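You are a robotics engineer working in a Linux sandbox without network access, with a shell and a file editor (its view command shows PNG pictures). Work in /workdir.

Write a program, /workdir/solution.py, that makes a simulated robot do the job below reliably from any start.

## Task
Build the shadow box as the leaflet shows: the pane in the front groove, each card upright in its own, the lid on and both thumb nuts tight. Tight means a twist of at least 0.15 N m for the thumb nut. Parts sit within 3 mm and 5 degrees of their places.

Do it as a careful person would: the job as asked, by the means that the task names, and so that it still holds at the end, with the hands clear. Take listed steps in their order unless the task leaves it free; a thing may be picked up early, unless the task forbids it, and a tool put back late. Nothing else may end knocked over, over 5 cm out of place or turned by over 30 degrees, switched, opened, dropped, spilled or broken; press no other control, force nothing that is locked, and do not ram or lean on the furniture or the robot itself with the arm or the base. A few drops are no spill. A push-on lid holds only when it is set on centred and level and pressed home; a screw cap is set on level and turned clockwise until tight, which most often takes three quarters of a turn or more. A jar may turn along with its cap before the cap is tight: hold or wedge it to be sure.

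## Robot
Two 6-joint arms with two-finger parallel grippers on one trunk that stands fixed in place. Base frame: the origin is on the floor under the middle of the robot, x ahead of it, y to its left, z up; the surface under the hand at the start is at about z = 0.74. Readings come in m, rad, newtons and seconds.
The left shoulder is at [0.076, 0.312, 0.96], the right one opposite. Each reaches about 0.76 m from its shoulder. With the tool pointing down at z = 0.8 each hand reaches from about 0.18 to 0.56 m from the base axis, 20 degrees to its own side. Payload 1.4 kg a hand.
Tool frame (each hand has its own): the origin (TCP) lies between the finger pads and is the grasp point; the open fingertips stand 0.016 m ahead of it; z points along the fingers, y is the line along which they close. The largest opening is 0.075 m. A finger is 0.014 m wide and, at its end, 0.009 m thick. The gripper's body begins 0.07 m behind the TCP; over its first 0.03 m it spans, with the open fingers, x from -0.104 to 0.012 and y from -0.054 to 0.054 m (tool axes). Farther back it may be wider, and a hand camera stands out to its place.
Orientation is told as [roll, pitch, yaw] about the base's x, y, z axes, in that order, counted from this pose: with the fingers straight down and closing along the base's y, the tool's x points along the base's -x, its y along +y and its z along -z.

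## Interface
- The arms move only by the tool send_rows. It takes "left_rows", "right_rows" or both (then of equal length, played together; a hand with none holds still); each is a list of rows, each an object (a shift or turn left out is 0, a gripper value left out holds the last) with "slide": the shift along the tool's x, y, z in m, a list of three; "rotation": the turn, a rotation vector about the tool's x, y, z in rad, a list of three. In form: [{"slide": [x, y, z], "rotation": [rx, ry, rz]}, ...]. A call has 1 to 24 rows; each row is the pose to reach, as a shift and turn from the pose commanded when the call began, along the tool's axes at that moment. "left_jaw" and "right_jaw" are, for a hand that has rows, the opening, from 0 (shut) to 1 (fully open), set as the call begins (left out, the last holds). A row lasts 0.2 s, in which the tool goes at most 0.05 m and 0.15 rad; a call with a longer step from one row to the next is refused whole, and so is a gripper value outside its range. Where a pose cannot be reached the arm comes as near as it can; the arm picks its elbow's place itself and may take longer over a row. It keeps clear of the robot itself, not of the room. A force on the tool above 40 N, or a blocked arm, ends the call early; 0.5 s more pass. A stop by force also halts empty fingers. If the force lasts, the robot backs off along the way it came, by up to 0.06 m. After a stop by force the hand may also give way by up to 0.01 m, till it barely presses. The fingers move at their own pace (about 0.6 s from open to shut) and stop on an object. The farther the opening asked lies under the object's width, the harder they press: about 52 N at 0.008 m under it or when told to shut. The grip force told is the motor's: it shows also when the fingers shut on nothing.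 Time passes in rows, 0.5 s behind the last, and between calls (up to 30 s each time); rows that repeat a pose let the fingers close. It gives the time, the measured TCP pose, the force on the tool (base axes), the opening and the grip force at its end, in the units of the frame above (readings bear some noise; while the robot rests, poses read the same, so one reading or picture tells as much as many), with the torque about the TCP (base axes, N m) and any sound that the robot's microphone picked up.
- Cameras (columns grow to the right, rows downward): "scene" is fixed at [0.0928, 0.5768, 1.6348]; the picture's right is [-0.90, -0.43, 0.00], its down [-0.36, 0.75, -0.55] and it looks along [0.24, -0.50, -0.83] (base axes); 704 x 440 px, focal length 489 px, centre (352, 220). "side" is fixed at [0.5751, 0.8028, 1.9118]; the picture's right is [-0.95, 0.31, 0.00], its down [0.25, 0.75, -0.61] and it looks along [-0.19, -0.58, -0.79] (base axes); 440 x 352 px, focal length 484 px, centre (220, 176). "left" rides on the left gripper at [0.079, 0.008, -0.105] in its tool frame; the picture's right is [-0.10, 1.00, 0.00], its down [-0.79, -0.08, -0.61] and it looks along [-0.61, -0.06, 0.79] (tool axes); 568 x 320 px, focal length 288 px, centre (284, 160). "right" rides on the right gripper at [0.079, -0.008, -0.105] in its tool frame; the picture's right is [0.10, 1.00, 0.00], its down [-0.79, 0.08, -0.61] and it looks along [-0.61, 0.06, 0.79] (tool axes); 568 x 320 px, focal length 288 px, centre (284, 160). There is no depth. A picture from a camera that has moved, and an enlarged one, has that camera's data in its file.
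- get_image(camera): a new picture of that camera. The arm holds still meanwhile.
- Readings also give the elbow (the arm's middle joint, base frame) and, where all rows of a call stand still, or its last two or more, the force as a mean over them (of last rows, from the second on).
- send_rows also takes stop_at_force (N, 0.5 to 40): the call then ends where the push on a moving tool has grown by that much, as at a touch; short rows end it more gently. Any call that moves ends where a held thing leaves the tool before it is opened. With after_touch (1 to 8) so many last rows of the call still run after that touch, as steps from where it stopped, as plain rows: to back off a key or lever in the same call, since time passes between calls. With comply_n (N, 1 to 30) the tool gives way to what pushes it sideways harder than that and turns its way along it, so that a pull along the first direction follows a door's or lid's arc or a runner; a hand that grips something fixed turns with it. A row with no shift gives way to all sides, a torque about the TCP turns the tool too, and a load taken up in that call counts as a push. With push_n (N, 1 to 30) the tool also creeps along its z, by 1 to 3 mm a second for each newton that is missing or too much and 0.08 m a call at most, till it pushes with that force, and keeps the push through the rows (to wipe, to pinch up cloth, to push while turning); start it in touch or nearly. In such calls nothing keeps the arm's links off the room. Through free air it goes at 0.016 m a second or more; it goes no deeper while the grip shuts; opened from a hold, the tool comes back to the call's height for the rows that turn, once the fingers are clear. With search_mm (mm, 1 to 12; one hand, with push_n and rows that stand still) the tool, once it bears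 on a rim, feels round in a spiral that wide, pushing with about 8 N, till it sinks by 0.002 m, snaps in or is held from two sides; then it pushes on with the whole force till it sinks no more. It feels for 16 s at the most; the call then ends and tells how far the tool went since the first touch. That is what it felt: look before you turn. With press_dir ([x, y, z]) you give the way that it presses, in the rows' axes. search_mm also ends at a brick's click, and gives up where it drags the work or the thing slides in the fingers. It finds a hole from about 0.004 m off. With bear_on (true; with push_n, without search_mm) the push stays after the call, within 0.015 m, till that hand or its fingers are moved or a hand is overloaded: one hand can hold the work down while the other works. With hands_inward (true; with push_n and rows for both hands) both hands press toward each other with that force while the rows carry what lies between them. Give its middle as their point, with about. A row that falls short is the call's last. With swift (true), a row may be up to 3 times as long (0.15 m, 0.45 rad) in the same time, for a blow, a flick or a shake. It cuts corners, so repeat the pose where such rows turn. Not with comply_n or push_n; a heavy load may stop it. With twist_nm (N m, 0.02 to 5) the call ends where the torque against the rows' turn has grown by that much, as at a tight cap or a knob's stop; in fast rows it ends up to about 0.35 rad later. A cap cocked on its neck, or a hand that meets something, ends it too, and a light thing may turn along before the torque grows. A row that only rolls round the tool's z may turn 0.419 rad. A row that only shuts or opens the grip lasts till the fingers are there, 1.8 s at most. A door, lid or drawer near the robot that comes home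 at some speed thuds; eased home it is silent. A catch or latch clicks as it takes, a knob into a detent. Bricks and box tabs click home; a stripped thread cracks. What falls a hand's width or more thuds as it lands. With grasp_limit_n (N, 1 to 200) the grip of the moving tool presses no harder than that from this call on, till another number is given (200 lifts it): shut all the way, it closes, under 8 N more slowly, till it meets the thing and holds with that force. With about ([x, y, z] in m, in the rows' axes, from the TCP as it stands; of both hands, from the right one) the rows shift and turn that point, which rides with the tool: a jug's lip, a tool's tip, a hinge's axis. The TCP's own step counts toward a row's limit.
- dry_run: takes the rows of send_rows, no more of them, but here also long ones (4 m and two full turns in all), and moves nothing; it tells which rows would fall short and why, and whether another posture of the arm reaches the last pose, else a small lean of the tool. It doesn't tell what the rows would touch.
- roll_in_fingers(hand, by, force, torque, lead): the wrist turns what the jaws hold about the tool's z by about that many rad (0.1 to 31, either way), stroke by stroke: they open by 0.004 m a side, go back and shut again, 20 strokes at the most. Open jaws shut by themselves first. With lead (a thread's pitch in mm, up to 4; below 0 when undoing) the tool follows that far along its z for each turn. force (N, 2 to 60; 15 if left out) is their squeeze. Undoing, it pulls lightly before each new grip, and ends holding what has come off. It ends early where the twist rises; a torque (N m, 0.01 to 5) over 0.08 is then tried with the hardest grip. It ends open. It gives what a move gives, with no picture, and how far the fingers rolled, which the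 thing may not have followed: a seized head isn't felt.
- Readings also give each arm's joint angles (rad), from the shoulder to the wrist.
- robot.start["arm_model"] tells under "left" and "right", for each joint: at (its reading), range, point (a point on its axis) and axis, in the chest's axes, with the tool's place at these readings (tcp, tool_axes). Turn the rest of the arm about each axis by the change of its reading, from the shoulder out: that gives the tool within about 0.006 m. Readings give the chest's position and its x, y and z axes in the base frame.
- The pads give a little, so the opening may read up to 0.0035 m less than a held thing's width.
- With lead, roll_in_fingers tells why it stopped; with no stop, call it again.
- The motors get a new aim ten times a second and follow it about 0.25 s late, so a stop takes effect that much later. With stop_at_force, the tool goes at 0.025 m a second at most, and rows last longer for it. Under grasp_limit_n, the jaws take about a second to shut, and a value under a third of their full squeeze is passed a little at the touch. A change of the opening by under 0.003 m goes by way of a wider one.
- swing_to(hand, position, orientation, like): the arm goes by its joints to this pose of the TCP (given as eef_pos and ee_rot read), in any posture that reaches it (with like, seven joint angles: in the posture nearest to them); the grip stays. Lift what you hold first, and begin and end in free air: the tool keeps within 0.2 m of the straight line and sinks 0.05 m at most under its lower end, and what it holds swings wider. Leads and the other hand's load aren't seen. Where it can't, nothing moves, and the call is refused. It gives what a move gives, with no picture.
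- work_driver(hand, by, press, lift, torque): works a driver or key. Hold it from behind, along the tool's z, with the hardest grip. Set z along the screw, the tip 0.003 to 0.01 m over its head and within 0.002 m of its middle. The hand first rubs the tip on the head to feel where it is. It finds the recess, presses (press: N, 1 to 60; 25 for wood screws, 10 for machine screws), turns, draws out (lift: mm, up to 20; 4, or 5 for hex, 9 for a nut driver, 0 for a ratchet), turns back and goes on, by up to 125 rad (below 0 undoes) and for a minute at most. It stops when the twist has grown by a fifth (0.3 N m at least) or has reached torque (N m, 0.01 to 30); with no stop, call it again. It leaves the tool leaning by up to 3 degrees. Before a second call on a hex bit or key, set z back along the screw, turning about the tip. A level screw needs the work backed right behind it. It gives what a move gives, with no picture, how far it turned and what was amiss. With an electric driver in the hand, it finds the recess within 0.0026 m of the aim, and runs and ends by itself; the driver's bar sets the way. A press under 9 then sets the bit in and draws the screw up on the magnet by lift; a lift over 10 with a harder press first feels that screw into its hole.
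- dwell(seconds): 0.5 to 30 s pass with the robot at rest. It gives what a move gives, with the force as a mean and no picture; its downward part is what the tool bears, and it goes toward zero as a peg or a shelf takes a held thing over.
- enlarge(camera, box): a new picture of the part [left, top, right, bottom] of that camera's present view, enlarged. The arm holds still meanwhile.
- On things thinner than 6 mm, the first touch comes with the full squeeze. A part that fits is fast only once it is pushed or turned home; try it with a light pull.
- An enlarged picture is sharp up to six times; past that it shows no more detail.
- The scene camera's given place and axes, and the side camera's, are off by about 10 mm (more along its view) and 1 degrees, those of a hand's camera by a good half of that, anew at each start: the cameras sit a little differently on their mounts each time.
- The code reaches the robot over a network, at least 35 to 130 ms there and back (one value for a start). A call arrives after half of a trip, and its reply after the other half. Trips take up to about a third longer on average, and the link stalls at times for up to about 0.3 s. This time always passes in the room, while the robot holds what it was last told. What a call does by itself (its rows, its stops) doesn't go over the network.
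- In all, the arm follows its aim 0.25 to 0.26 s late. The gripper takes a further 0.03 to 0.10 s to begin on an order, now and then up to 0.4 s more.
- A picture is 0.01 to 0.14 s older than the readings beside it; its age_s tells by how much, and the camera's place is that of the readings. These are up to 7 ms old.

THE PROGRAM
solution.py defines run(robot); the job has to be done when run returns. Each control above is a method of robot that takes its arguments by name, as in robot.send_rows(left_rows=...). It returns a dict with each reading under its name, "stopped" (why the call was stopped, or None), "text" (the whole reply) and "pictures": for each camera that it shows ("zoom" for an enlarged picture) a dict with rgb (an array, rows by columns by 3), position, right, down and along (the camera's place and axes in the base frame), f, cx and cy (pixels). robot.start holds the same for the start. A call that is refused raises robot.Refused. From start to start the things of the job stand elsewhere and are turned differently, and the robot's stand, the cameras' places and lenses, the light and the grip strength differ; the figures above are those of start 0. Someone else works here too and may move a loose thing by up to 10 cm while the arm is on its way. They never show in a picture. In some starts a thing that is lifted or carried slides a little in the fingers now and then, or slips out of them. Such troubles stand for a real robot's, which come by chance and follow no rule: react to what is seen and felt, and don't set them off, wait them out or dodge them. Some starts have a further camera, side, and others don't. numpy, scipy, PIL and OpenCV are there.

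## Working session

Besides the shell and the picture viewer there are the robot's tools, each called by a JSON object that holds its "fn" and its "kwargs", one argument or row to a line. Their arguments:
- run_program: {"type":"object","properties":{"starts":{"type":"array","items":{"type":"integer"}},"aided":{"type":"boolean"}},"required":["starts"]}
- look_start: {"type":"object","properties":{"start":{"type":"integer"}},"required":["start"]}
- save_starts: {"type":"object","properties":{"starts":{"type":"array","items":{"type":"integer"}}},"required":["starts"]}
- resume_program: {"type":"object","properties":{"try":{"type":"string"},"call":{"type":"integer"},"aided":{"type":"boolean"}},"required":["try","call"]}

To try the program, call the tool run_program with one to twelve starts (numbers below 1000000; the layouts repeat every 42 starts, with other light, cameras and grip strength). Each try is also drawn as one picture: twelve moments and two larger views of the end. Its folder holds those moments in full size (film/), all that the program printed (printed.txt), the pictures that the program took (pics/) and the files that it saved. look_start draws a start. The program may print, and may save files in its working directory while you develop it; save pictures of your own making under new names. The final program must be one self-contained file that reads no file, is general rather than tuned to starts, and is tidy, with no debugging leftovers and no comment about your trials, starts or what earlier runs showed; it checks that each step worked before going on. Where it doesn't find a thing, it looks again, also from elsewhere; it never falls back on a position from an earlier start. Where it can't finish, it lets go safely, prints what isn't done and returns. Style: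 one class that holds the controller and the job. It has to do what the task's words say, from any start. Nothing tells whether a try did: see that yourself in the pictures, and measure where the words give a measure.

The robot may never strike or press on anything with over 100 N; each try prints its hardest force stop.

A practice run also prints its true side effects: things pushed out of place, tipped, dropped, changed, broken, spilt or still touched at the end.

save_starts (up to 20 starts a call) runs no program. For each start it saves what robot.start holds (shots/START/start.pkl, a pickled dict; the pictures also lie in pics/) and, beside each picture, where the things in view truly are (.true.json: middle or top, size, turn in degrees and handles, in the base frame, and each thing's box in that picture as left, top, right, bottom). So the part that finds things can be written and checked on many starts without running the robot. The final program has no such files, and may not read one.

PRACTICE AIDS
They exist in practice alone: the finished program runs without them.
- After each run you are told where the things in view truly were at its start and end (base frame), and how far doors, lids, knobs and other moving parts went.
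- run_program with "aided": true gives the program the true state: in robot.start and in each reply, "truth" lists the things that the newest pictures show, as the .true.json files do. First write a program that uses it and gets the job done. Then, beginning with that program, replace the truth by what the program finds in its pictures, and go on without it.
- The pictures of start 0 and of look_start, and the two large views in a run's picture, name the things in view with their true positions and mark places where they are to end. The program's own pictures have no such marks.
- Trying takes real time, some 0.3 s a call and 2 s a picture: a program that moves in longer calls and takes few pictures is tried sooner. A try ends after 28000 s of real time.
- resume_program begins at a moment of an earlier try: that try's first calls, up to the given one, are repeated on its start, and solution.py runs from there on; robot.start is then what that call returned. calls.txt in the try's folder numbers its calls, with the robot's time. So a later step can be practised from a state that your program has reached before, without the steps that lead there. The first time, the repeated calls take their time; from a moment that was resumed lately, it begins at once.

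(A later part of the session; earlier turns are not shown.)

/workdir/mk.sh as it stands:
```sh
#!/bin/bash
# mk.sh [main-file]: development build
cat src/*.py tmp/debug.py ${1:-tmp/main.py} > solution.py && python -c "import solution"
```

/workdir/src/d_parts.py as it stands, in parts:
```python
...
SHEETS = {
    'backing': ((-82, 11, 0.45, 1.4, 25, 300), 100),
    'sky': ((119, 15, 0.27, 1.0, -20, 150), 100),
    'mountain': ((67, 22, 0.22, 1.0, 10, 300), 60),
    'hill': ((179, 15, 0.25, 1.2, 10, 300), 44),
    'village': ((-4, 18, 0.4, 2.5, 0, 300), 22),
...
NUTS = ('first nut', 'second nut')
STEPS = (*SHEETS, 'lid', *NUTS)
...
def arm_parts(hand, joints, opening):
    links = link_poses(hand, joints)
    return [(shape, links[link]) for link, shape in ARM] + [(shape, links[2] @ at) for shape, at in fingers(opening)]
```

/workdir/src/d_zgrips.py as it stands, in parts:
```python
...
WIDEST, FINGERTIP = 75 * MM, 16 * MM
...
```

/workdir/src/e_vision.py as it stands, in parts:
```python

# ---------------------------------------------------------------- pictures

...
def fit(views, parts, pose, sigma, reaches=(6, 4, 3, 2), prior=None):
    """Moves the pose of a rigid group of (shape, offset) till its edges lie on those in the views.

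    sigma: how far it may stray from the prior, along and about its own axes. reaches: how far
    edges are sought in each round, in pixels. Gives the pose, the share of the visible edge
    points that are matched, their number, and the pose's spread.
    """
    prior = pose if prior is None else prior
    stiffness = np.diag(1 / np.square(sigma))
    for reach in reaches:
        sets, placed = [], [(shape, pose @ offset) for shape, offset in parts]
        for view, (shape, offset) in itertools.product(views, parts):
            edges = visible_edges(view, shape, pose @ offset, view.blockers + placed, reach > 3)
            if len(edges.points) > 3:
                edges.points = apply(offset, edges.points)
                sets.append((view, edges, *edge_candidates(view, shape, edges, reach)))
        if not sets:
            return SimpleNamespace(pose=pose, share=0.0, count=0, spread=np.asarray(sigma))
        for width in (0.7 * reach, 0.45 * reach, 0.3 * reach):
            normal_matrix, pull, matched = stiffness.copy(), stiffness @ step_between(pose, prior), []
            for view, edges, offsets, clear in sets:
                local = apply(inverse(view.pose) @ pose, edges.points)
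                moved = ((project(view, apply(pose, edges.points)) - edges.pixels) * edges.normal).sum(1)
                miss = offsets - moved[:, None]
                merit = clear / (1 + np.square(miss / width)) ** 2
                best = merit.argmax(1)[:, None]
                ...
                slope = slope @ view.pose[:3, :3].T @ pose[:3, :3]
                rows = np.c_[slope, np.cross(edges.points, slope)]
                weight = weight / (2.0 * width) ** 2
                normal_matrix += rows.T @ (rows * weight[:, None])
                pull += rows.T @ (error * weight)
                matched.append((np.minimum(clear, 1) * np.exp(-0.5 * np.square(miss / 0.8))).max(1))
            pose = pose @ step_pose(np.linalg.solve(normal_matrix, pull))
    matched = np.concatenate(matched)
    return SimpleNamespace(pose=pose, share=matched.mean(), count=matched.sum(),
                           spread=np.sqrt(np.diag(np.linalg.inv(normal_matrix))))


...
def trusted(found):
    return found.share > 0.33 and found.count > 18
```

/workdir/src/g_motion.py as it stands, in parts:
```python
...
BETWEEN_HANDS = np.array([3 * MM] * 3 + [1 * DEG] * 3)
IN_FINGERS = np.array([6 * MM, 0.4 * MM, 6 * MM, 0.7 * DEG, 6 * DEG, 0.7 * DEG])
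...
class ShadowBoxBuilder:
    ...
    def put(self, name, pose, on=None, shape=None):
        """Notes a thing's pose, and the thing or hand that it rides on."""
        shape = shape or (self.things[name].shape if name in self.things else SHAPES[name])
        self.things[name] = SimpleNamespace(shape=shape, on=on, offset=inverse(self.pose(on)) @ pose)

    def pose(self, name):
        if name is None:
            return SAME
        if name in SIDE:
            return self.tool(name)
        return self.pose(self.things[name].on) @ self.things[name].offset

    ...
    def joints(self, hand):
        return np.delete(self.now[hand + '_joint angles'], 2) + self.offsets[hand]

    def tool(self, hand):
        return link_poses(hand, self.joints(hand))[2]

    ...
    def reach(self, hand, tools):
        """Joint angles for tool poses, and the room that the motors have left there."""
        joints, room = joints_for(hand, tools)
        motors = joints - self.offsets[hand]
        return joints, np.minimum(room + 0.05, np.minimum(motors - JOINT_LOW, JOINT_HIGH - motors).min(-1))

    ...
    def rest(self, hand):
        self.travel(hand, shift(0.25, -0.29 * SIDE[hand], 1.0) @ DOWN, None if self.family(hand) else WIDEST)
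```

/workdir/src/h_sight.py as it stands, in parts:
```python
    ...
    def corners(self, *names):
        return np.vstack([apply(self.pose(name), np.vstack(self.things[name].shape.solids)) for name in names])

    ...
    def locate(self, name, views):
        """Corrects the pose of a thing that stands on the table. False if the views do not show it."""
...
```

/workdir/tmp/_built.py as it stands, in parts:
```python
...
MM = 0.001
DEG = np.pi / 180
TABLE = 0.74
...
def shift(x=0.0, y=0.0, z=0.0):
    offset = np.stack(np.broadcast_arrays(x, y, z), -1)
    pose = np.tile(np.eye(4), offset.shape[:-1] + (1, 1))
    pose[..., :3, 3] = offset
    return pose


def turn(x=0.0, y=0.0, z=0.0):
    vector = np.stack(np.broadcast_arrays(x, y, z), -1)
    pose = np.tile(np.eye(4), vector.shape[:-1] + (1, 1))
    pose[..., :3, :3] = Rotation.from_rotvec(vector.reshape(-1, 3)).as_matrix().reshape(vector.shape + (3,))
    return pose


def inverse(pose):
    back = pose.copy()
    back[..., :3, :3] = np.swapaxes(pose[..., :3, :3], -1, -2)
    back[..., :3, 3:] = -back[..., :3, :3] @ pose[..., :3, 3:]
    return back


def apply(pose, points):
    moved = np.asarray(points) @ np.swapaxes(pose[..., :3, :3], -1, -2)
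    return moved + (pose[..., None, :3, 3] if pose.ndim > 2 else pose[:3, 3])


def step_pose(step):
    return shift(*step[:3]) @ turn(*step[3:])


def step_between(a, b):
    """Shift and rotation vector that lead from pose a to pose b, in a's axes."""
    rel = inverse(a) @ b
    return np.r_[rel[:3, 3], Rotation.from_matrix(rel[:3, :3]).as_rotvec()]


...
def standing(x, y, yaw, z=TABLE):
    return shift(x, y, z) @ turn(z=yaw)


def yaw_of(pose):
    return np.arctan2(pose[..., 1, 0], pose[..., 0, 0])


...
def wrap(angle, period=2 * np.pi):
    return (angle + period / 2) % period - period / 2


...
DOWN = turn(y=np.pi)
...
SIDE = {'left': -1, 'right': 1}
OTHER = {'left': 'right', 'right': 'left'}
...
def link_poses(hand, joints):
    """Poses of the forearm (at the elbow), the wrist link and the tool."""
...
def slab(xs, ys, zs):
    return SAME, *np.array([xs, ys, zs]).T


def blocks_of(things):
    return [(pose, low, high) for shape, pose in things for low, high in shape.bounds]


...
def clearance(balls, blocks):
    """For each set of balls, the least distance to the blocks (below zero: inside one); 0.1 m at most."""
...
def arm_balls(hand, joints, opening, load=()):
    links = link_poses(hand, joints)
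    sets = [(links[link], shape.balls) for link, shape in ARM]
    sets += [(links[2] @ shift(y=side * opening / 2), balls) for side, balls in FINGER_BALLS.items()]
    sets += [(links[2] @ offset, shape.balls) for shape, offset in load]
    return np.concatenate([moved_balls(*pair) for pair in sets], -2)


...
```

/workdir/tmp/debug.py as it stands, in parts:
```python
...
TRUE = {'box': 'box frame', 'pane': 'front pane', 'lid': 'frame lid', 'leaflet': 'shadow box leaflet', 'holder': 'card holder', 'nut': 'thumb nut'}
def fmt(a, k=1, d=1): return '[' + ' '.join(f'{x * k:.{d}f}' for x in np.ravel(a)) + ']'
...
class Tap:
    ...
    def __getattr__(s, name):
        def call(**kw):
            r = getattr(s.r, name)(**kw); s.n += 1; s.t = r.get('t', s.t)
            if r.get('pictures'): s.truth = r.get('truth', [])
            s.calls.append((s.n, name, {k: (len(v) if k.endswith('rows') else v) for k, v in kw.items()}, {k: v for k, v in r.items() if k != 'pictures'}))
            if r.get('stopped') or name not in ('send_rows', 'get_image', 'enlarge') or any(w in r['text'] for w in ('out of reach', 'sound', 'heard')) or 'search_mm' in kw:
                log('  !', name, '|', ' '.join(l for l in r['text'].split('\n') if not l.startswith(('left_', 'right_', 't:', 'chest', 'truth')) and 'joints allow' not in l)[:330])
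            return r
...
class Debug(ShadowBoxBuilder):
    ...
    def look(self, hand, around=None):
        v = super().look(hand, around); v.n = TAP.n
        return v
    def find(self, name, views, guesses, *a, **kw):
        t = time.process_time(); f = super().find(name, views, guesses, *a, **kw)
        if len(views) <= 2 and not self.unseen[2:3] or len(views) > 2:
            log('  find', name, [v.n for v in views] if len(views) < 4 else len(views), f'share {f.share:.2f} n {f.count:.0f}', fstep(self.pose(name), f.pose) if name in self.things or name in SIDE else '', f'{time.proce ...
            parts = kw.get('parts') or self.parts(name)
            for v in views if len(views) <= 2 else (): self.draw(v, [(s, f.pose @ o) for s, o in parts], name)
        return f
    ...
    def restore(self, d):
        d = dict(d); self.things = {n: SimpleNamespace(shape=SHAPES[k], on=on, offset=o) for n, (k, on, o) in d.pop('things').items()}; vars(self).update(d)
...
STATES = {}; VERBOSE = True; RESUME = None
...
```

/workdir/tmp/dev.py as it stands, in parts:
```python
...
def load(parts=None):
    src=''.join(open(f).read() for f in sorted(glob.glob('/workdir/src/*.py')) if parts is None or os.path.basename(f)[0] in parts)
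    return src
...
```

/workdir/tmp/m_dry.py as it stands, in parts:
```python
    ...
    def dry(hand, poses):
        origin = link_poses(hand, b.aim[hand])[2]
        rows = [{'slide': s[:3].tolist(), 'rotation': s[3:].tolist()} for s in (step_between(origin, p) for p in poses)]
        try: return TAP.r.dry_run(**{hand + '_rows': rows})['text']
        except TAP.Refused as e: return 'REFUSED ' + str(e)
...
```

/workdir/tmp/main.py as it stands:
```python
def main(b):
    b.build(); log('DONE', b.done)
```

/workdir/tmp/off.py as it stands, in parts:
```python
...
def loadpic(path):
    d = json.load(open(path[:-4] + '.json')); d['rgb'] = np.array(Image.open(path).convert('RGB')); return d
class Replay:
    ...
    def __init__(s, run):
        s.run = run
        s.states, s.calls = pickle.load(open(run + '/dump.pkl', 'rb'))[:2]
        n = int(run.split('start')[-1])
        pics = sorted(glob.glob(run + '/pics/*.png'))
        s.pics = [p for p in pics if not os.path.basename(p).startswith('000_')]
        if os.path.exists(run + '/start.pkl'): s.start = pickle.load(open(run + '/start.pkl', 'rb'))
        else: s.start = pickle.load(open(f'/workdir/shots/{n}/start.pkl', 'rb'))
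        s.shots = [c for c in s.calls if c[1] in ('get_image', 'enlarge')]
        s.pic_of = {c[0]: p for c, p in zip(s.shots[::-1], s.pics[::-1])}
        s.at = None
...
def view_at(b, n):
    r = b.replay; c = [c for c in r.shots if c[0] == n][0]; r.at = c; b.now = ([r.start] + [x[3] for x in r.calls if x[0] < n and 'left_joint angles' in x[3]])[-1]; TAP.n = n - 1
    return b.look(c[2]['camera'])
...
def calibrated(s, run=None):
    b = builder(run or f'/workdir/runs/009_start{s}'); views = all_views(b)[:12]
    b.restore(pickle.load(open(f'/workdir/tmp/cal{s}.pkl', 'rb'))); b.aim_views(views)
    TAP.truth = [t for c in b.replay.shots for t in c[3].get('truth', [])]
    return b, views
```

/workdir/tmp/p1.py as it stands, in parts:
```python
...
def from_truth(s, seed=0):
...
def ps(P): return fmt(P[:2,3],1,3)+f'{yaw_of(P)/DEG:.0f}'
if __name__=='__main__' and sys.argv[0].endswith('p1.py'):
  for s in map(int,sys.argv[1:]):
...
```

```bash
cd /workdir && cat > tmp/d1.py <<'EOF'
exec(open('/workdir/tmp/off.py').read())
out = pickle.load(open('runs/020_start0/dry.pkl','rb'))
from collections import Counter
import re
print(Counter((o[0], tuple(re.findall(r'row (\d)[^a-z]*([a-z\' ]+)', o[-1]))) for o in out).most_common(20))
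print([o[-1] for o in out if 'body' in o[-1]][:2])
trunk=[slab((-0.2, 0.135), (-0.43, 0.43), (0, 0.895)), slab((-0.2, 0.0), (-0.06, 0.06), (0, 2))]
B=[(float(clearance(arm_balls(h,j,0.04),trunk)), 'every row' not in t, h, j, t) for k,h,j,oj,t in out if k=='body']
A=[(float(clearance(arm_balls(h,j,0.075),blocks_of(arm_parts(OTHER[h],oj,.075)))), 'every row' not in t, h, j, t) for k,h,j,oj,t in out if k=='arm']
for D in (B,A):
    for lo in np.arange(-.04,.08,.01):
        s=[d for d in D if lo<=d[0]<lo+.01]
        if s: print(f'{lo:.2f}', len(s), sum(d[1] for d in s))
for d in sorted(B,key=lambda d:-d[0]):
    if d[1] and d[0]>0.01:
        balls=arm_balls(d[2],d[3],.04); c=clearance(balls[:,None],trunk); k=c.argmin(); print(f'{d[0]:.3f}', d[2], k, balls[k], link_poses(d[2],d[3])[2][:3,3], d[4][:90])
EOF
python tmp/d1.py
```

```text
[(('arm', ()), 271), (('body', ()), 132), (('body', (('2', 'row '),)), 127), (('arm', (('2', 'row '),)), 9), (('body', (('1', 'row '),)), 1)]
["left hand would fall short: row 2 (row 2: the arm would meet the robot's body; short by 0.088 m and 0.0 rad; no clear posture reaches the last pose from here)", "left hand would fall short: row 2 (row 2: the arm would meet the robot's body; short by 0.037 m and 0.0 rad; no clear posture reaches the last pose from here)"]
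-0.04 4 4
-0.03 24 20
-0.02 27 23
-0.01 29 21
0.00 45 25
0.01 36 15
0.02 36 17
0.03 24 3
0.04 35 0
0.00 31 6
0.01 40 3
0.02 38 0
0.03 34 0
0.04 38 0
0.05 42 0
0.06 30 0
0.07 27 0
0.034 right 50 [ 0.172  -0.2814  0.9373  0.022 ] [ 0.2013 -0.3391  0.812 ] right hand would fall short: row 2 (row 2: the arm would meet the robot's body; short by 0
0.033 right 51 [ 0.1708 -0.2017  0.8254  0.003 ] [ 0.1872 -0.1861  0.8365] right hand would fall short: row 2 (row 2: the arm would meet the robot's body; short by 0
0.031 left 19 [0.1705 0.1942 0.927  0.0165] [0.212 0.275 0.837] left hand would fall short: row 2 (row 2: the arm would meet the robot's body; short by 0.
0.030 right 71 [ 0.168  -0.3408  0.8258  0.003 ] [ 0.1819 -0.3597  0.8349] right hand would fall short: row 2 (row 2: the arm would meet the robot's body; short by 0
0.028 left 43 [0.1793 0.3054 0.899  0.0165] [0.2051 0.2587 0.8223] left hand would fall short: row 2 (row 2: the arm would meet the robot's body; short by 0.
0.027 right 50 [ 0.1835 -0.0939  0.8594  0.022 ] [ 0.2226 -0.2062  0.7837] right hand would fall short: row 2 (row 2: the arm would meet the robot's body; short by 0
0.026 right 71 [ 0.1644 -0.3162  0.8966  0.003 ] [ 0.1764 -0.3327  0.9114] right hand would fall short: row 2 (row 2: the arm would meet the robot's body; short by 0
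0.026 left 39 [0.1759 0.3308 0.9069 0.0165] [0.203  0.3339 0.8177] left hand would fall short: row 2 (row 2: the arm would meet the robot's body; short by 0.
0.026 left 50 [0.1831 0.2297 0.8266 0.022 ] [0.3208 0.2374 0.7973] left hand would fall short: row 2 (row 2: the arm would meet the robot's body; short by 0.
0.025 right 50 [ 0.1259 -0.2373  0.9425  0.022 ] [ 0.2367 -0.1918  0.868 ] right hand would fall short: row 2 (row 2: the arm would meet the robot's body; short by 0
0.025 left 50 [0.1821 0.2065 0.8237 0.022 ] [0.2977 0.2643 0.7672] left hand would fall short: row 2 (row 2: the arm would meet the robot's body; short by 0.
0.025 left 51 [0.1626 0.316  0.8999 0.003 ] [0.1812 0.325  0.9144] left hand would fall short: row 2 (row 2: the arm would meet the robot's body; short by 0.
0.025 left 50 [0.1819 0.1254 0.8939 0.022 ] [0.232  0.0555 0.7821] left hand would fall short: row 2 (row 2: the arm would meet the robot's body; short by 0.
0.023 right 50 [ 0.1802 -0.3433  0.8756  0.022 ] [ 0.2286 -0.26    0.7727] right hand would fall short: row 2 (row 2: the arm would meet the robot's body; short by 0
0.023 left 24 [0.1711 0.0846 0.9114 0.0165] [0.2175 0.0611 0.8092] left hand would fall short: row 2 (row 2: the arm would meet the robot's body; short by 0.
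0.022 left 50 [0.1794 0.302  0.8571 0.022 ] [0.2673 0.3697 0.7701] left hand would fall short: row 2 (row 2: the arm would meet the robot's body; short by 0.
0.022 left 50 [0.1785 0.1209 0.8546 0.022 ] [0.2812 0.1317 0.7586] left hand would fall short: row 2 (row 2: the arm would meet the robot's body; short by 0.
0.021 left 24 [0.1707 0.2162 0.9081 0.0165] [0.2215 0.2013 0.8063] left hand would fall short: row 2 (row 2: the arm would meet the robot's body; short by 0.
0.021 right 23 [ 0.1726 -0.2276  0.8795  0.0165] [ 0.2409 -0.3177  0.8199] right hand would fall short: row 2 (row 2: the arm would meet the robot's body; short by 0
0.021 right 49 [ 0.1722 -0.4515  0.8863  0.022 ] [ 0.1949 -0.4048  0.7721] right hand would fall short: row 2 (row 2: the arm would meet the robot's body; short by 0
0.020 right 50 [ 0.1365 -0.0862  0.9367  0.022 ] [ 0.2051 -0.0229  0.831 ] right hand would fall short: row 2 (row 2: the arm would meet the robot's body; short by 0
0.020 left 39 [0.1686 0.2709 0.908  0.0165] [0.2119 0.2412 0.8308] left hand would fall short: row 2 (row 2: the arm would meet the robot's body; short by 0.
0.019 right 65 [ 0.1543 -0.2226  0.9061  0.003 ] [ 0.1729 -0.183   0.8577] right hand would fall short: row 2 (row 2: the arm would meet the robot's body; short by 0
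0.018 left 39 [0.1658 0.2462 0.9103 0.0165] [0.2109 0.1928 0.8485] left hand would fall short: row 2 (row 2: the arm would meet the robot's body; short by 0.
0.018 left 50 [0.127  0.2028 0.9347 0.022 ] [0.1944 0.32   0.8946] left hand would fall short: row 2 (row 2: the arm would meet the robot's body; short by 0.
0.017 left 56 [0.1453 0.3375 0.9118 0.003 ] [0.1776 0.3551 0.888 ] left hand would fall short: row 2 (row 2: the arm would meet the robot's body; short by 0.
0.017 left 23 [0.1682 0.3761 0.8572 0.0165] [0.2141 0.2733 0.7965] left hand would fall short: row 2 (row 2: the arm would meet the robot's body; short by 0.
0.015 right 79 [ 0.1532 -0.3557  0.8825  0.003 ] [ 0.1805 -0.3698  0.8818] right hand would fall short: row 2 (row 2: the arm would meet the robot's body; short by 0
0.015 left 50 [0.1719 0.339  0.8566 0.022 ] [0.2455 0.2216 0.8303] left hand would fall short: row 2 (row 2: the arm would meet the robot's body; short by 0.
0.015 right 43 [ 0.1661 -0.4123  0.8897  0.0165] [ 0.2141 -0.4108  0.8096] right hand would fall short: row 2 (row 2: the arm would meet the robot's body; short by 0
0.014 right 58 [ 0.1435 -0.3043  0.9099  0.003 ] [ 0.1901 -0.2718  0.8586] right hand would fall short: row 2 (row 2: the arm would meet the robot's body; short by 0
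0.014 left 39 [0.1651 0.06   0.8792 0.0165] [0.2112 0.0319 0.803 ] left hand would fall short: row 2 (row 2: the arm would meet the robot's body; short by 0.
0.013 right 60 [ 0.1425 -0.2866  0.9096  0.003 ] [ 0.2013 -0.208   0.8786] right hand would fall short: row 2 (row 2: the arm would meet the robot's body; short by 0
0.013 right 43 [ 0.1645 -0.3031  0.8477  0.0165] [ 0.2137 -0.2646  0.7783] right hand would fall short: row 2 (row 2: the arm would meet the robot's body; short by 0
0.011 left 19 [0.1622 0.0976 0.8412 0.0165] [0.2544 0.1678 0.787 ] left hand would fall short: row 2 (row 2: the arm would meet the robot's body; short by 0.
```

```bash
cd /workdir && python - <<'EOF'
import cv2, numpy as np, glob
fs=['f357_box','f358_box','f357_left','f360_box','f374_box','f374_left']
ims=[cv2.resize(cv2.imread(f'runs/019_start11/{f}.jpg'),(852,480)) for f in fs]
cv2.imwrite('tmp/a.png',np.vstack([np.hstack(ims[i:i+2]) for i in (0,2,4)]))
EOF
```

```text
(no output)
```

View /workdir/tmp/a.png

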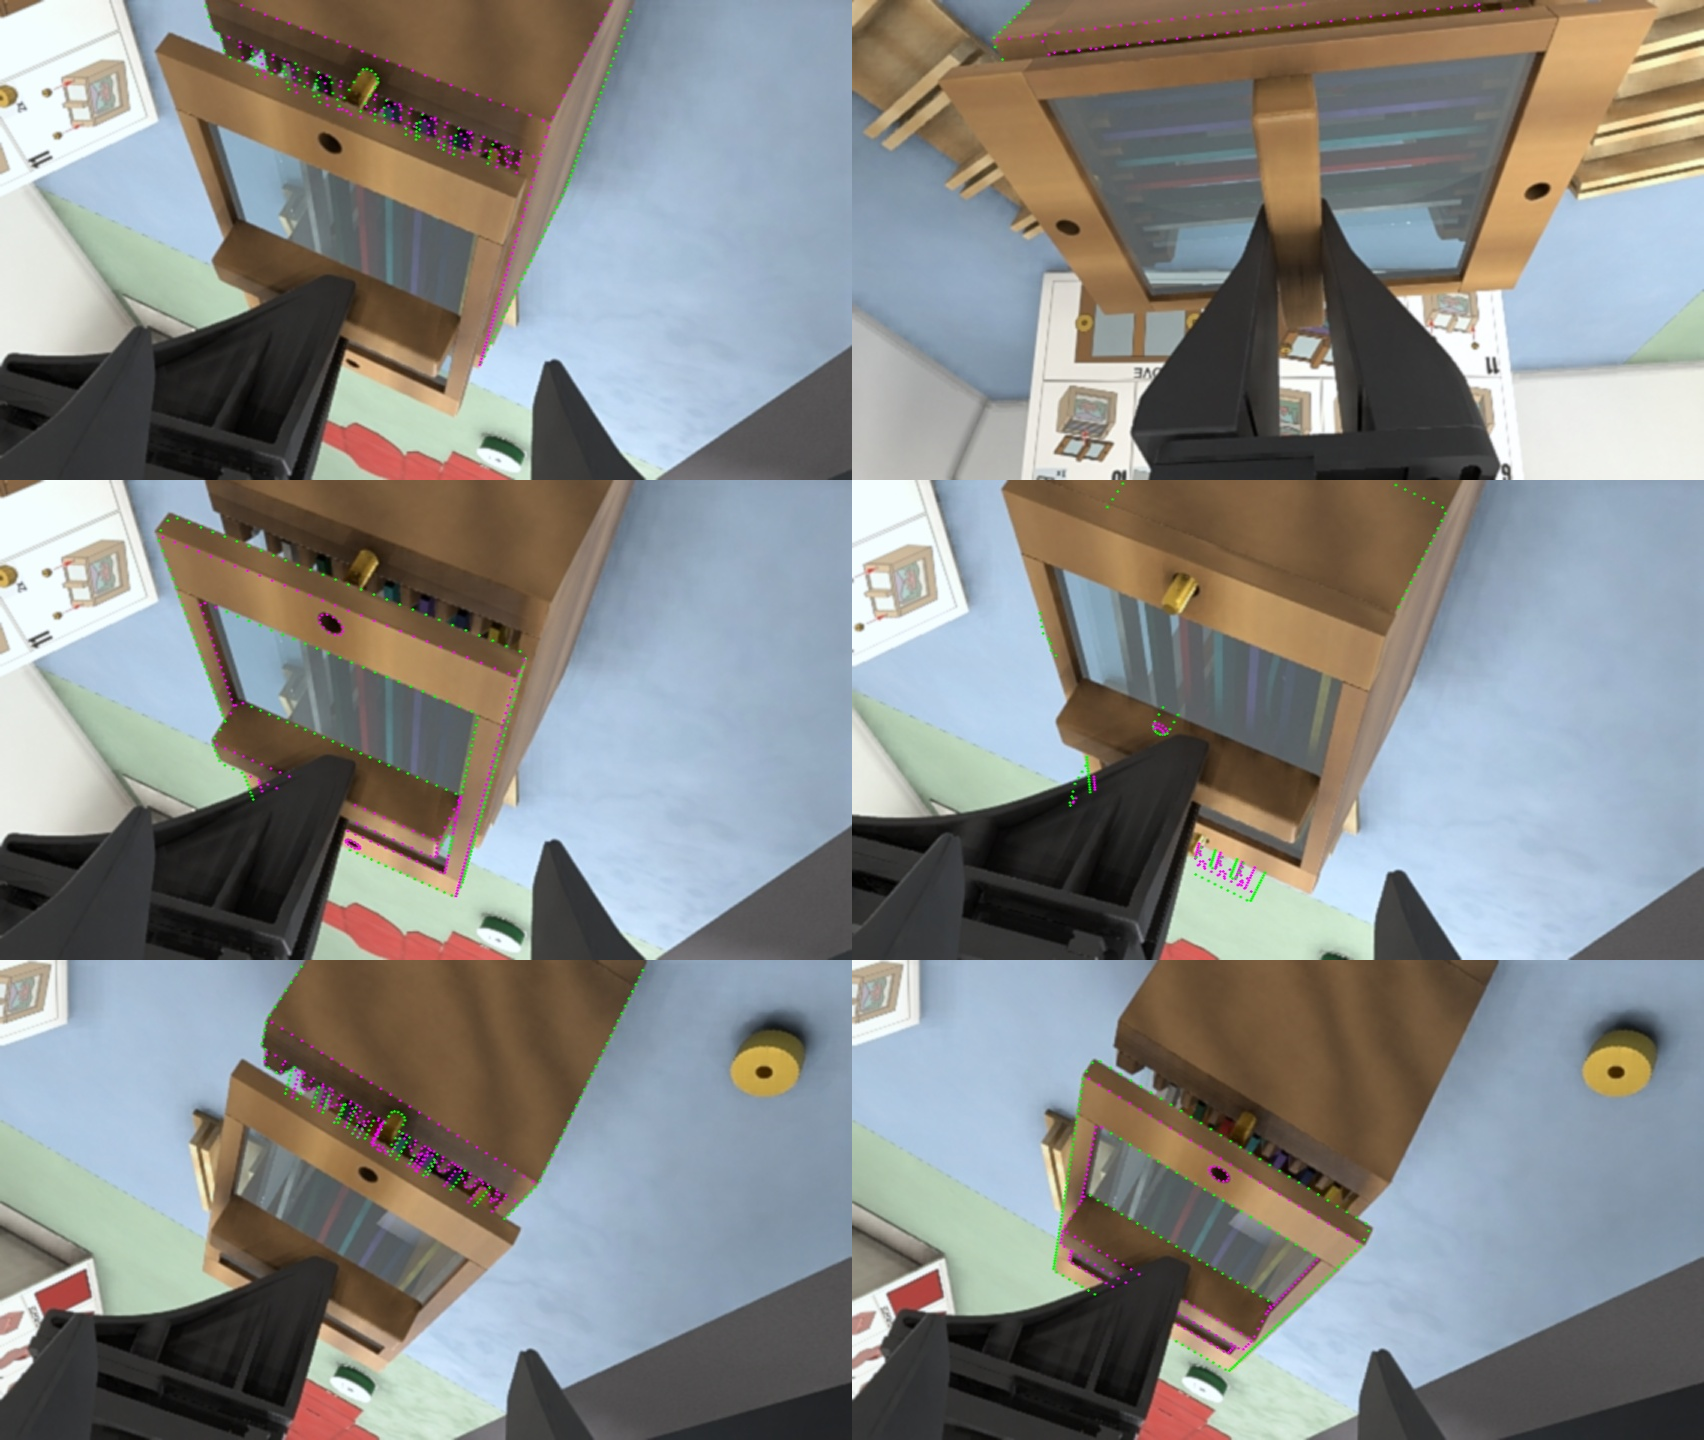

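```bash
cd /workdir && cat > tmp/d2.py <<'EOF'
exec(open('/workdir/tmp/p1.py').read().split("if __name__")[0])
out = pickle.load(open('runs/020_start0/dry.pkl','rb'))
D=[(arm_balls(h,j,0.075), 'every row' not in t) for k,h,j,oj,t in out if k=='body']
balls=np.array([d[0] for d in D]); y=np.array([d[1] for d in D])
res=[]
for X in np.arange(.10,.18,.005):
  for Z in np.arange(.86,.95,.005):
    for Y in (.40,.43,.46):
      c=clearance(balls,[slab((-.2,X),(-Y,Y),(0,Z))])
      for m in np.arange(0,.06,.0025): res.append((((c<m)!=y).sum(),((c>=m)&y).sum(),round(X,3),round(Z,3),Y,round(m,4)))
res.sort(); print(res[:6]); print([r for r in res if r[1]==0][:5])
for s in range(20):
    b=from_truth(s); print(s,[fmt(b.pose(n)[:2,3],1,3) for n in NUTS], 'lid',ps(b.pose('lid')),'box',ps(b.pose('box')))
EOF
python tmp/d2.py
```

```text
[(np.int64(26), np.int64(15), np.float64(0.165), np.float64(0.86), 0.4, np.float64(0.0)), (np.int64(27), np.int64(15), np.float64(0.165), np.float64(0.86), 0.43, np.float64(0.0)), (np.int64(28), np.int64(12), np.float64(0.16), np.float64(0.865), 0.4, np.float64(0.0025)), (np.int64(28), np.int64(15), np.float64(0.165), np.float64(0.86), 0.46, np.float64(0.0)), (np.int64(29), np.int64(12), np.float64(0.16), np.float64(0.865), 0.43, np.float64(0.0025)), (np.int64(29), np.int64(12), np.float64(0.16), np.float64(0.865), 0.46, np.float64(0.0025))]
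[(np.int64(72), np.int64(0), np.float64(0.11), np.float64(0.865), 0.4, np.float64(0.0575)), (np.int64(72), np.int64(0), np.float64(0.11), np.float64(0.87), 0.4, np.float64(0.055)), (np.int64(72), np.int64(0), np.float64(0.115), np.float64(0.875), 0.4, np.float64(0.05)), (np.int64(73), np.int64(0), np.float64(0.11), np.float64(0.865), 0.43, np.float64(0.0575)), (np.int64(73), np.int64(0), np.float64(0.11), np.float64(0.865), 0.46, np.float64(0.0575))]
0 ['[0.337 -0.088]', '[0.305 -0.281]'] lid [0.288 0.184]-95 box [0.474 0.015]128
1 ['[0.248 -0.152]', '[0.252 -0.235]'] lid [0.236 0.252]-97 box [0.434 -0.051]159
2 ['[0.336 -0.347]', '[0.358 -0.438]'] lid [0.340 0.058]-100 box [0.364 -0.155]22
3 ['[0.372 -0.177]', '[0.350 -0.292]'] lid [0.339 0.089]-91 box [0.556 -0.142]-8
4 ['[0.283 -0.085]', '[0.291 -0.163]'] lid [0.359 0.229]-97 box [0.442 -0.026]91
5 ['[0.347 -0.298]', '[0.307 -0.389]'] lid [0.382 0.156]93 box [0.413 -0.094]-140
6 ['[0.284 -0.171]', '[0.338 -0.199]'] lid [0.318 0.153]-93 box [0.373 -0.029]-172
7 ['[0.300 -0.231]', '[0.367 -0.268]'] lid [0.337 0.138]-90 box [0.414 -0.076]107
8 ['[0.238 -0.314]', '[0.409 -0.297]'] lid [0.275 0.093]-86 box [0.464 -0.136]59
9 ['[0.344 -0.250]', '[0.289 -0.243]'] lid [0.339 0.139]91 box [0.363 -0.102]6
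10 ['[0.459 -0.249]', '[0.278 -0.353]'] lid [0.332 0.157]-90 box [0.434 -0.131]-179
11 ['[0.311 -0.069]', '[0.246 -0.256]'] lid [0.285 0.159]-83 box [0.472 0.048]174
12 ['[0.182 -0.187]', '[0.255 -0.252]'] lid [0.239 0.220]-91 box [0.318 -0.064]-8
13 ['[0.250 -0.146]', '[0.225 -0.343]'] lid [0.232 0.092]-96 box [0.381 -0.111]-9
14 ['[0.188 -0.315]', '[0.240 -0.353]'] lid [0.239 0.156]-88 box [0.307 -0.120]-174
15 ['[0.292 -0.170]', '[0.370 -0.315]'] lid [0.338 0.205]-93 box [0.441 -0.037]-5
16 ['[0.231 -0.211]', '[0.210 -0.331]'] lid [0.278 0.138]-98 box [0.294 -0.062]164
17 ['[0.260 -0.188]', '[0.230 -0.326]'] lid [0.259 0.195]-66 box [0.315 -0.081]-15
18 ['[0.238 -0.235]', '[0.226 -0.334]'] lid [0.262 0.153]-88 box [0.301 -0.090]14
19 ['[0.349 -0.209]', '[0.329 -0.299]'] lid [0.320 0.207]-95 box [0.326 -0.064]90
```

```bash
cd /workdir && cat > tmp/m_dry.py <<'EOF'
def main(b):
    global VERBOSE; VERBOSE = False
    rng = np.random.default_rng(0); out = []
    b.unseen = []
    for h in SIDE: b.rest(h)
    def dry(hand, poses):
        origin = link_poses(hand, b.aim[hand])[2]
        rows = [{'slide': s[:3].tolist(), 'rotation': s[3:].tolist()} for s in (step_between(origin, p) for p in poses)]
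        try: return TAP.r.dry_run(**{hand + '_rows': rows})['text']
        except TAP.Refused as e: return 'REFUSED ' + str(e)
    for x, y in ((0.182, -0.187), (0.188, -0.315), (0.21, -0.33), (0.2, -0.1), (0.17, -0.25)):
        for tilt in (0, 15, 30):
            line = ''
            for yaw in range(-180, 180, 20):
                g = shift(x, y, TABLE + 0.003) @ turn(y=tilt * DEG) @ turn(z=yaw * DEG) @ shift(z=FINGERTIP) @ DOWN
                g = shift(x, y, TABLE + 0.003) @ turn(y=tilt * DEG) @ turn(z=yaw * DEG) @ shift(z=FINGERTIP) @ DOWN
                j, room = b.reach('right', g)
                if room < 0: line += ' -'; continue
                t = dry('right', [shift(0.08, 0, 0.2) @ g, shift(0.05, 0, 0.08) @ g, g]); out.append(('body', 'right', j, b.joints('left'), t))
                line += ' .' if 'every row' in t else ' B' if 'body' in t else ' x'
            print(x, y, f'{tilt:2d}', line)
    n = 0
    def rand(hand, xs, ys, zs):
        return standing(rng.uniform(*xs), -SIDE[hand] * rng.uniform(*ys), rng.uniform(-2.2, 2.2), rng.uniform(*zs)) @ DOWN @ turn(y=rng.uniform(-.5, .3)) @ turn(x=rng.uniform(-.2, .2))
    while n < 500:
        hand = 'right'
        g = rand(hand, (0.15, 0.32), (0.03, 0.42), (0.755, 0.82)); j, room = b.reach(hand, g)
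        if room < 0.05: continue
        c = clearance(arm_balls(hand, j, 0.075), b.room[1:])
        if not -0.04 < c < 0.04: continue
        up = shift(0.06, 0, 0.08) @ g
        if b.reach(hand, up)[1] < 0.05: continue
        out.append(('body', hand, j, b.joints(OTHER[hand]), dry(hand, [up, g]))); n += 1
    pickle.dump(out, open('dry.pkl', 'wb'))
EOF
./mk.sh tmp/m_dry.py
```

```text
(no output)
```

{"fn": "run_program", "kwargs": {
  "starts": [12]
}}

```text
start 12: the program ran to its end; ended at 48 s after 691 calls; force stops 0; side effects: none; picture: runs/021_start12/film.png
truly, at the start (base frame, m): box frame middle [0.318, -0.064, 0.808], turned -8.0 degrees; front pane middle [0.317, -0.261, 0.796], turned -92.0 degrees; snow card middle [0.406, 0.118, 0.796], turned -115.0 degrees; fir card middle [0.365, -0.263, 0.796], turned -92.0 degrees; village card middle [0.362, 0.138, 0.796], turned -115.0 degrees; hill card middle [0.413, -0.264, 0.796], turned -92.0 degrees; mountain card middle [0.449, 0.098, 0.796], turned -115.0 degrees; sky card middle [0.461, -0.265, 0.796], turned -92.0 degrees; backing card middle [0.493, 0.078, 0.796], turned -115.0 degrees; frame lid middle [0.239, 0.22, 0.753], turned -91.0 degrees; thumb nut middle [0.182, -0.187, 0.747], turned 84.0 degrees; thumb nut middle [0.255, -0.252, 0.747], turned 119.0 degrees; card holder middle [0.428, 0.108, 0.754], turned -115.0 degrees; card holder middle [0.389, -0.263, 0.754], turned -92.0 degrees
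truly, at the end (base frame, m): box frame middle [0.318, -0.064, 0.808], turned -8.0 degrees; front pane middle [0.317, -0.261, 0.796], turned -92.0 degrees; snow card middle [0.406, 0.118, 0.796], turned -115.0 degrees; fir card middle [0.365, -0.263, 0.796], turned -92.0 degrees; village card middle [0.362, 0.138, 0.796], turned -115.0 degrees; hill card middle [0.413, -0.264, 0.796], turned -92.0 degrees; mountain card middle [0.449, 0.098, 0.796], turned -115.0 degrees; sky card middle [0.461, -0.265, 0.796], turned -92.0 degrees; backing card middle [0.493, 0.078, 0.796], turned -115.0 degrees; frame lid middle [0.239, 0.22, 0.753], turned -91.0 degrees; thumb nut middle [0.182, -0.187, 0.747], turned 84.0 degrees; thumb nut middle [0.255, -0.252, 0.747], turned 119.0 degrees; card holder middle [0.389, -0.263, 0.754], turned -92.0 degrees; card holder middle [0.428, 0.108, 0.754], turned -115.0 degrees; ribbon reel middle [0.285, 0.555, 0.749], turned -80.0 degrees
0.182 -0.187  0  - - - - - B B B B B B B B B B B B x
0.182 -0.187 15  - - - - - B B B . . . B B B B B B x
0.182 -0.187 30  - - - - x x x x x x x x x x x x x -
0.188 -0.315  0  - - x B B B B B - - - B B B B B - -
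0.188 -0.315 15  - - - B B B B B . . . B B B B B - -
0.188 -0.315 30  - - - x x x x x x x x x x x x x - -
0.21 -0.33  0  - - x B B B B . . . . . B B B B - -
0.21 -0.33 15  - - - B B . . . . . . . . . B B - -
0.21 -0.33 30  - - - x x x x x x x x x x x x - - -
0.2 -0.1  0  x - - - - - B B . . . B B B B B B B
0.2 -0.1 15  - - - - - B B . . . . . B B B B B B
0.2 -0.1 30  - - - - - x x x x x x x x x x x x x
0.17 -0.25  0  - - - - B B B B B - - - B B B B B -
0.17 -0.25 15  - - - - B B B B B . B B B B B B B -
0.17 -0.25 30  - - - - x x x x x x x x x x x x - -
```

```bash
cd /workdir && cat > tmp/d2.py <<'EOF'
exec(open('/workdir/tmp/p1.py').read().split("if __name__")[0])
from scipy.optimize import minimize
out = pickle.load(open('runs/020_start0/dry.pkl','rb'))+pickle.load(open('runs/021_start12/dry.pkl','rb'))
out=[o for o in out if o[0]=='body' and ('every row' in o[-1] or "robot's body" in o[-1])]
y=np.array(['every row' not in o[-1] for o in out]); print(len(y), y.sum())
for op in (0.075,0.04):
  balls=np.array([arm_balls(h,j,op) for k,h,j,oj,t in out]); res=[]
  for X in np.arange(.13,.18,.005):
    for Z in np.arange(.80,.92,.01):
      c=clearance(balls,[slab((-.2,X),(-.43,.43),(0,Z))])
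      for m in np.arange(0,.04,.005): res.append((int(((c<m)!=y).sum()),int(((c>=m)&y).sum()),float(round(X,3)),float(round(Z,3)),float(round(m,4))))
  res.sort(); print(op,res[:4])
# fit spheres
T=np.array([link_poses(h,j)[2] for k,h,j,oj,t in out]); sg=np.array([SIDE[o[1]] for o in out])
def dist(p):
    X,Z=p[:2]; S=p[2:].reshape(-1,4); S=np.vstack([S,S*[1,-1,1,1]])
    P=apply(T,S[:,:3]); dx=P[...,0]-X; dz=P[...,2]-Z
    return (np.hypot(np.maximum(dx,0),np.maximum(dz,0))+np.minimum(np.maximum(dx,dz),0)-S[:,3]).min(1)
p0=np.r_[.135,.86, 0,.035,0,.02, -.03,.04,-.04,.03, -.08,.03,-.08,.04, -.01,.03,-.08,.04, .079,0,-.105,.04, -.044,0,-.166,.05]
f=lambda p: np.logaddexp(0,np.where(y,1,-1)*dist(p)/.002).sum()+(((p-p0)/.03)**2).sum()
r=minimize(f,p0,method='Powell'); r=minimize(f,r.x,method='BFGS'); print(r.x[:2],'\n',r.x[2:].reshape(-1,4),((dist(r.x)<0)!=y).sum())
EOF
python tmp/d2.py
```

```text
881 546
0.075 [(74, 56, 0.16, 0.84, 0.005), (76, 47, 0.155, 0.84, 0.01), (77, 41, 0.165, 0.85, 0.0), (79, 57, 0.145, 0.83, 0.02)]
0.04 [(111, 59, 0.165, 0.83, 0.015), (113, 51, 0.16, 0.83, 0.02), (114, 49, 0.16, 0.82, 0.025), (114, 62, 0.15, 0.81, 0.035)]
[0.1513 0.8642] 
 [[ 0.0022  0.0391  0.0013  0.0189]
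 [-0.0727  0.0441 -0.0573  0.0339]
 [-0.0798  0.0315 -0.082   0.0411]
 [-0.0118  0.0365 -0.0487  0.0428]
 [ 0.091   0.004  -0.1317  0.0153]
 [-0.044   0.     -0.166   0.05  ]] 39
```

```bash
cd /workdir && cp -r src tmp/src_019 && python - <<'EOF'
import re
p='src/e_vision.py'; s=open(p).read()
s=s.replace("""    points that are matched, their number, and the pose's spread.""","""    points that are matched, their number, and how firmly the pose is held (as a matrix root).""")
s=s.replace("count=0, spread=np.asarray(sigma))","count=0, firm=np.sqrt(stiffness))")
s=s.replace("""count=matched.sum(),
                           spread=np.sqrt(np.diag(np.linalg.inv(normal_matrix))))""","""count=matched.sum(), firm=np.linalg.cholesky(normal_matrix).T)""")
open(p,'w').write(s)
EOF
cat > tmp/j1.py <<'EOF'
exec(open('/workdir/tmp/off.py').read())
class Seq(Replay):
    def go(s, n): s.k = [i for i, c in enumerate(s.calls) if c[0] == n][0] + 1
    def nxt(s, name):
        c = s.calls[s.k]; s.k += 1; assert (c[1] == 'send_rows') == (name == 'send_rows'), (c[:2], name); return c
    def send_rows(s, **kw): return s.nxt('send_rows')[3]
    def get_image(s, **kw):
        c = s.nxt('get_image'); return {**c[3], 'pictures': {'x': loadpic(s.pic_of[c[0]])}}
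    enlarge = get_image
CASES = []
class J(Debug):
    def draw(self, *a): pass
    def observe(self, hand, name):
        far, near = self.look(OTHER[hand], self.corners('box', name)), self.look(hand)
        self.case = dict(n=TAP.n, hand=hand, name=name, truth=TAP.truth, now=self.now)
        self.save('x'); self.case['state'] = STATES[TAP.n]
        if not self.locate('box', [far]): return None
        seen = self.pose('box')
        found = self.find('box', [near], [seen], BETWEEN_HANDS)
        if trusted(found):
            self.put('box', found.pose); far.pose = found.pose @ inverse(seen) @ far.pose
        return [far, near]
    def align(self, hand, name):
        r = super().align(hand, name); CASES.append({**self.case, 'kind': 'align'}); return r
    def inspect(self, hand, name, seat, heights):
        r = super().inspect(hand, name, seat, heights); CASES.append({**self.case, 'kind': 'inspect', 'seat': seat, 'heights': heights}); return r
    def save(self, tag):
        c = vars(self).pop('case', None); super().save(tag); self.case = c
if __name__ == '__main__' and sys.argv[0].endswith('j1.py'):
  for run in sys.argv[1:]:
    r = Seq('/workdir/runs/' + run); TAP = Tap(r); T0 = time.time(); b = J(TAP); CASES.clear()
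    for n in sorted(r.states):
        st = r.states[n]
        if n == sorted(r.states)[0] and len(r.states) > 1 and sorted(r.states)[1] == n: continue
        b.restore(pickle.loads(pickle.dumps(st))); b.now = [c[3] for c in r.calls if c[0] <= n and 'left_joint angles' in c[3]][-1]; r.go(n); TAP.n = n
        name = STEPS[len(b.done)]
        if name in NUTS: continue
        try: (b.insert if name in SHEETS else b.put_lid_on)(name)
        except Exception as e: print(run, n, name, repr(e)[:100])
    pickle.dump(CASES, open(f'/workdir/tmp/cases_{run}.pkl', 'wb')); print(run, len(CASES), flush=True)
EOF
(OMP_NUM_THREADS=1 python tmp/j1.py 019_start1 019_start8 019_start0 & OMP_NUM_THREADS=1 python tmp/j1.py 019_start11 019_start16 019_start3; wait) 2>&1 | tail -30
```

```text
019_start1 45
019_start11 50
019_start8 272 pane Stuck('the pane does not sit in its groove')
019_start8 44
019_start16 153 village Stuck('the village does not sit in its groove')
019_start16 27
019_start3 301 lid Stuck('the left camera finds no place to look from')
019_start3 40
019_start0 298 lid Stuck('the lid could not be picked up')
019_start0 41
```

```bash
cd /workdir && cat > tmp/j2.py <<'EOF'
exec(open('/workdir/tmp/off.py').read())
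class N(Debug):
    def draw(self, *a): pass
def setup(run, c):
    global TAP, T0
    r = RUNS.setdefault(run, None) or Replay('/workdir/runs/' + run); RUNS[run] = r
    TAP = Tap(r); T0 = time.time(); b = N(TAP); b.replay = r
    st = pickle.loads(pickle.dumps(c['state'])); st.pop('case', None); b.restore(st)
    far, near = view_at(b, c['n'] - 1), view_at(b, c['n']); TAP.truth = c['truth']
    return b, far, near
RUNS = {}
def err(b, name, box, pose):
    tb = [t for t in TAP.truth if t['name'] == 'box frame']; tn = [t for t in TAP.truth if t['name'] == TRUE.get(name.split()[-1], name + ' card')]
    if not (tb and tn): return np.full(4, np.nan)
    B = standing(*tb[0]['centre'][:2], tb[0]['yaw'] * DEG); sh = b.things[name].shape; mid = (sh.low + sh.high) / 2
    rel = inverse(box) @ pose
    return np.r_[(apply(rel, mid) - apply(inverse(B), tn[0]['centre'])) * 1e3, wrap(yaw_of(rel) / DEG - tn[0]['yaw'] + tb[0]['yaw'], 180)]
if sys.argv[0].endswith('j2.py'):
  res = []
  for run in sys.argv[1:]:
    for c in pickle.load(open(f'/workdir/tmp/cases_{run}.pkl', 'rb')):
        if c['kind'] != 'align': continue
        b, far, near = setup(run, c); hand, name = c['hand'], c['name']
        fb = b.find('box', [far], [b.pose('box')])
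        if not trusted(fb): print('no box', run, c['n']); continue
        nb = b.find('box', [near], [fb.pose], BETWEEN_HANDS)
        if not trusted(nb): nb = SimpleNamespace(pose=fb.pose, firm=np.diag(1 / BETWEEN_HANDS))
        b.put('box', nb.pose); C = nb.pose @ inverse(fb.pose); far.pose = C @ far.pose; fb.pose = C @ fb.pose
        held = b.find(hand, [far, near], [b.tool(hand)], IN_FINGERS); off = b.things[name].offset
        out = [err(b, name, nb.pose, held.pose @ off)]
        parts = b.parts(hand)
        fh = fit([far], parts, held.pose, np.array([10 * MM] * 3 + [5 * DEG] * 3), (4, 3, 2))
        nh = fit([near], parts, held.pose, IN_FINGERS, (3, 2), b.tool(hand))
        out.append(err(b, name, fb.pose, fh.pose @ off))
        for floor in (0.0, 0.15, 0.4):
            fl = np.diag(np.square(np.array([MM] * 3 + [DEG / 2] * 3) * floor))
            W = [np.linalg.cholesky(np.linalg.inv(np.linalg.inv(f.firm.T @ f.firm) + fl)).T for f in (nb, fb, nh, fh)]
            def poses(x):
                A, B, G = nb.pose @ step_pose(x[:6]), fb.pose @ step_pose(x[6:12]), nh.pose @ step_pose(x[12:])
                return A, B, G, B @ inverse(A) @ G
            x = least_squares(lambda x: np.concatenate([w @ step_between(f.pose, p) for w, f, p in zip(W, (nb, fb, nh, fh), poses(x))]), np.zeros(18), x_scale=1e-3).x
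            A, B, G, H = poses(x); out.append(err(b, name, A, G @ off))
        res.append((run, c['n'], name, np.array(out)))
        if name == 'lid': print(run, c['n'], *[fmt(o) for o in out], flush=True)
  pickle.dump(res, open(f'/workdir/tmp/res_{sys.argv[1]}.pkl', 'wb'))
EOF
(OMP_NUM_THREADS=1 python tmp/j2.py 019_start1 019_start8 019_start0 & OMP_NUM_THREADS=1 python tmp/j2.py 019_start11 019_start16 019_start3; wait) 2>&1 | tail -30
python - <<'EOF'
import pickle, numpy as np
np.set_printoptions(precision=2, suppress=True)
res = pickle.load(open('/workdir/tmp/res_019_start1.pkl','rb'))+pickle.load(open('/workdir/tmp/res_019_start11.pkl','rb'))
for sel in (lambda n:n=='lid', lambda n:n=='pane', lambda n:n not in('lid','pane')):
    E=np.array([r[3] for r in res if sel(r[2])]); print(len(E)); print(np.c_[np.sqrt(np.nanmean(E**2,0)), np.nanmax(abs(E),0)])
EOF
```

```text
019_start11 351 [1.7 -0.5 -1.3 1.0] [0.6 -0.8 -0.8 0.7] [0.3 -0.5 -0.7 0.7] [0.4 -0.4 -0.7 0.7] [0.7 -0.3 -0.5 0.8]
019_start1 307 [0.4 0.5 -0.1 -0.4] [0.1 0.7 -0.1 -0.3] [0.1 0.6 -0.1 -0.3] [0.0 0.5 -0.1 -0.3] [0.0 0.5 -0.0 -0.3]
019_start11 358 [2.4 -0.5 -0.1 0.9] [0.3 -0.3 0.6 0.7] [0.1 -0.1 0.7 0.8] [0.2 -0.0 1.0 0.8] [0.5 0.0 1.2 0.7]
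019_start1 312 [1.8 0.3 -0.7 -0.0] [0.5 0.7 -0.2 -0.2] [1.1 0.5 -0.9 -0.1] [0.5 0.4 -0.3 -0.1] [0.4 0.4 -0.1 -0.1]
no box 019_start11 361
019_start11 368 [1.4 -0.4 -1.5 0.1] [0.6 -0.4 -1.2 0.1] [0.2 -0.2 -1.0 0.1] [0.2 -0.2 -0.9 0.1] [0.5 -0.1 -0.8 0.0]
019_start1 315 [-0.3 0.3 0.4 -0.1] [-1.7 0.6 1.4 -0.2] [-0.4 0.2 0.0 -0.1] [-0.5 0.2 0.1 -0.1] [-0.6 0.2 0.4 -0.1]
019_start11 375 [3.1 -0.4 -1.5 0.2] [-0.2 0.3 0.1 0.4] [0.9 0.1 -0.0 0.2] [0.9 0.1 0.1 0.2] [1.1 0.3 0.5 0.2]
019_start11 378 [3.9 0.0 -1.5 0.3] [-0.5 0.4 0.9 0.3] [-0.3 0.4 0.6 0.3] [-0.3 0.4 0.6 0.3] [-0.2 0.4 0.7 0.3]
019_start11 385 [1.1 -0.2 -1.2 0.8] [0.5 -0.4 -1.1 0.8] [0.2 -0.3 -0.9 0.8] [0.2 -0.2 -0.8 0.8] [0.4 -0.2 -0.7 0.8]
019_start11 390 [1.5 0.1 -0.4 0.0] [-0.8 0.0 0.6 -0.1] [-0.1 0.1 -0.1 -0.1] [-0.2 0.1 0.1 -0.1] [-0.2 0.2 0.4 -0.1]
019_start11 393 [3.0 -2.2 -1.7 -2.2] [-0.2 -2.9 -0.2 -2.2] [1.9 -1.8 -1.1 -1.6] [1.7 -1.9 -0.8 -1.8] [1.5 -2.0 -0.6 -2.1]
11
[[2.17 0.74 1.1  0.83 3.94 2.15 1.7  2.18]
 [0.67 0.99 0.78 0.78 1.69 2.86 1.39 2.19]
 [0.75 0.63 0.7  0.64 1.88 1.79 1.11 1.57]
 [0.66 0.65 0.6  0.69 1.74 1.9  0.95 1.8 ]
 [0.68 0.68 0.6  0.75 1.54 2.04 1.16 2.08]]
20
[[ 1.88  0.54  3.87  0.44  7.94  1.19 17.08  0.91]
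 [ 2.06  1.19  3.98  0.64  8.34  3.59 17.35  1.51]
 [ 1.91  0.58  3.91  0.44  8.04  1.79 17.27  0.94]
 [ 1.94  0.59  3.93  0.44  8.09  1.82 17.29  0.98]
 [ 2.    0.65  3.97  0.42  8.29  1.96 17.37  0.96]]
164
[[ 0.72  0.52  0.62  0.49  2.99  3.11  1.6   1.21]
 [ 2.38  2.66  1.25  0.84 11.96 13.52  6.2   3.24]
 [ 0.7   0.45  0.59  0.49  2.8   1.8   1.67  1.21]
 [ 0.75  0.46  0.55  0.48  2.71  1.8   1.67  1.24]
 [ 0.88  0.54  0.58  0.47  2.38  1.84  1.96  1.27]]
```

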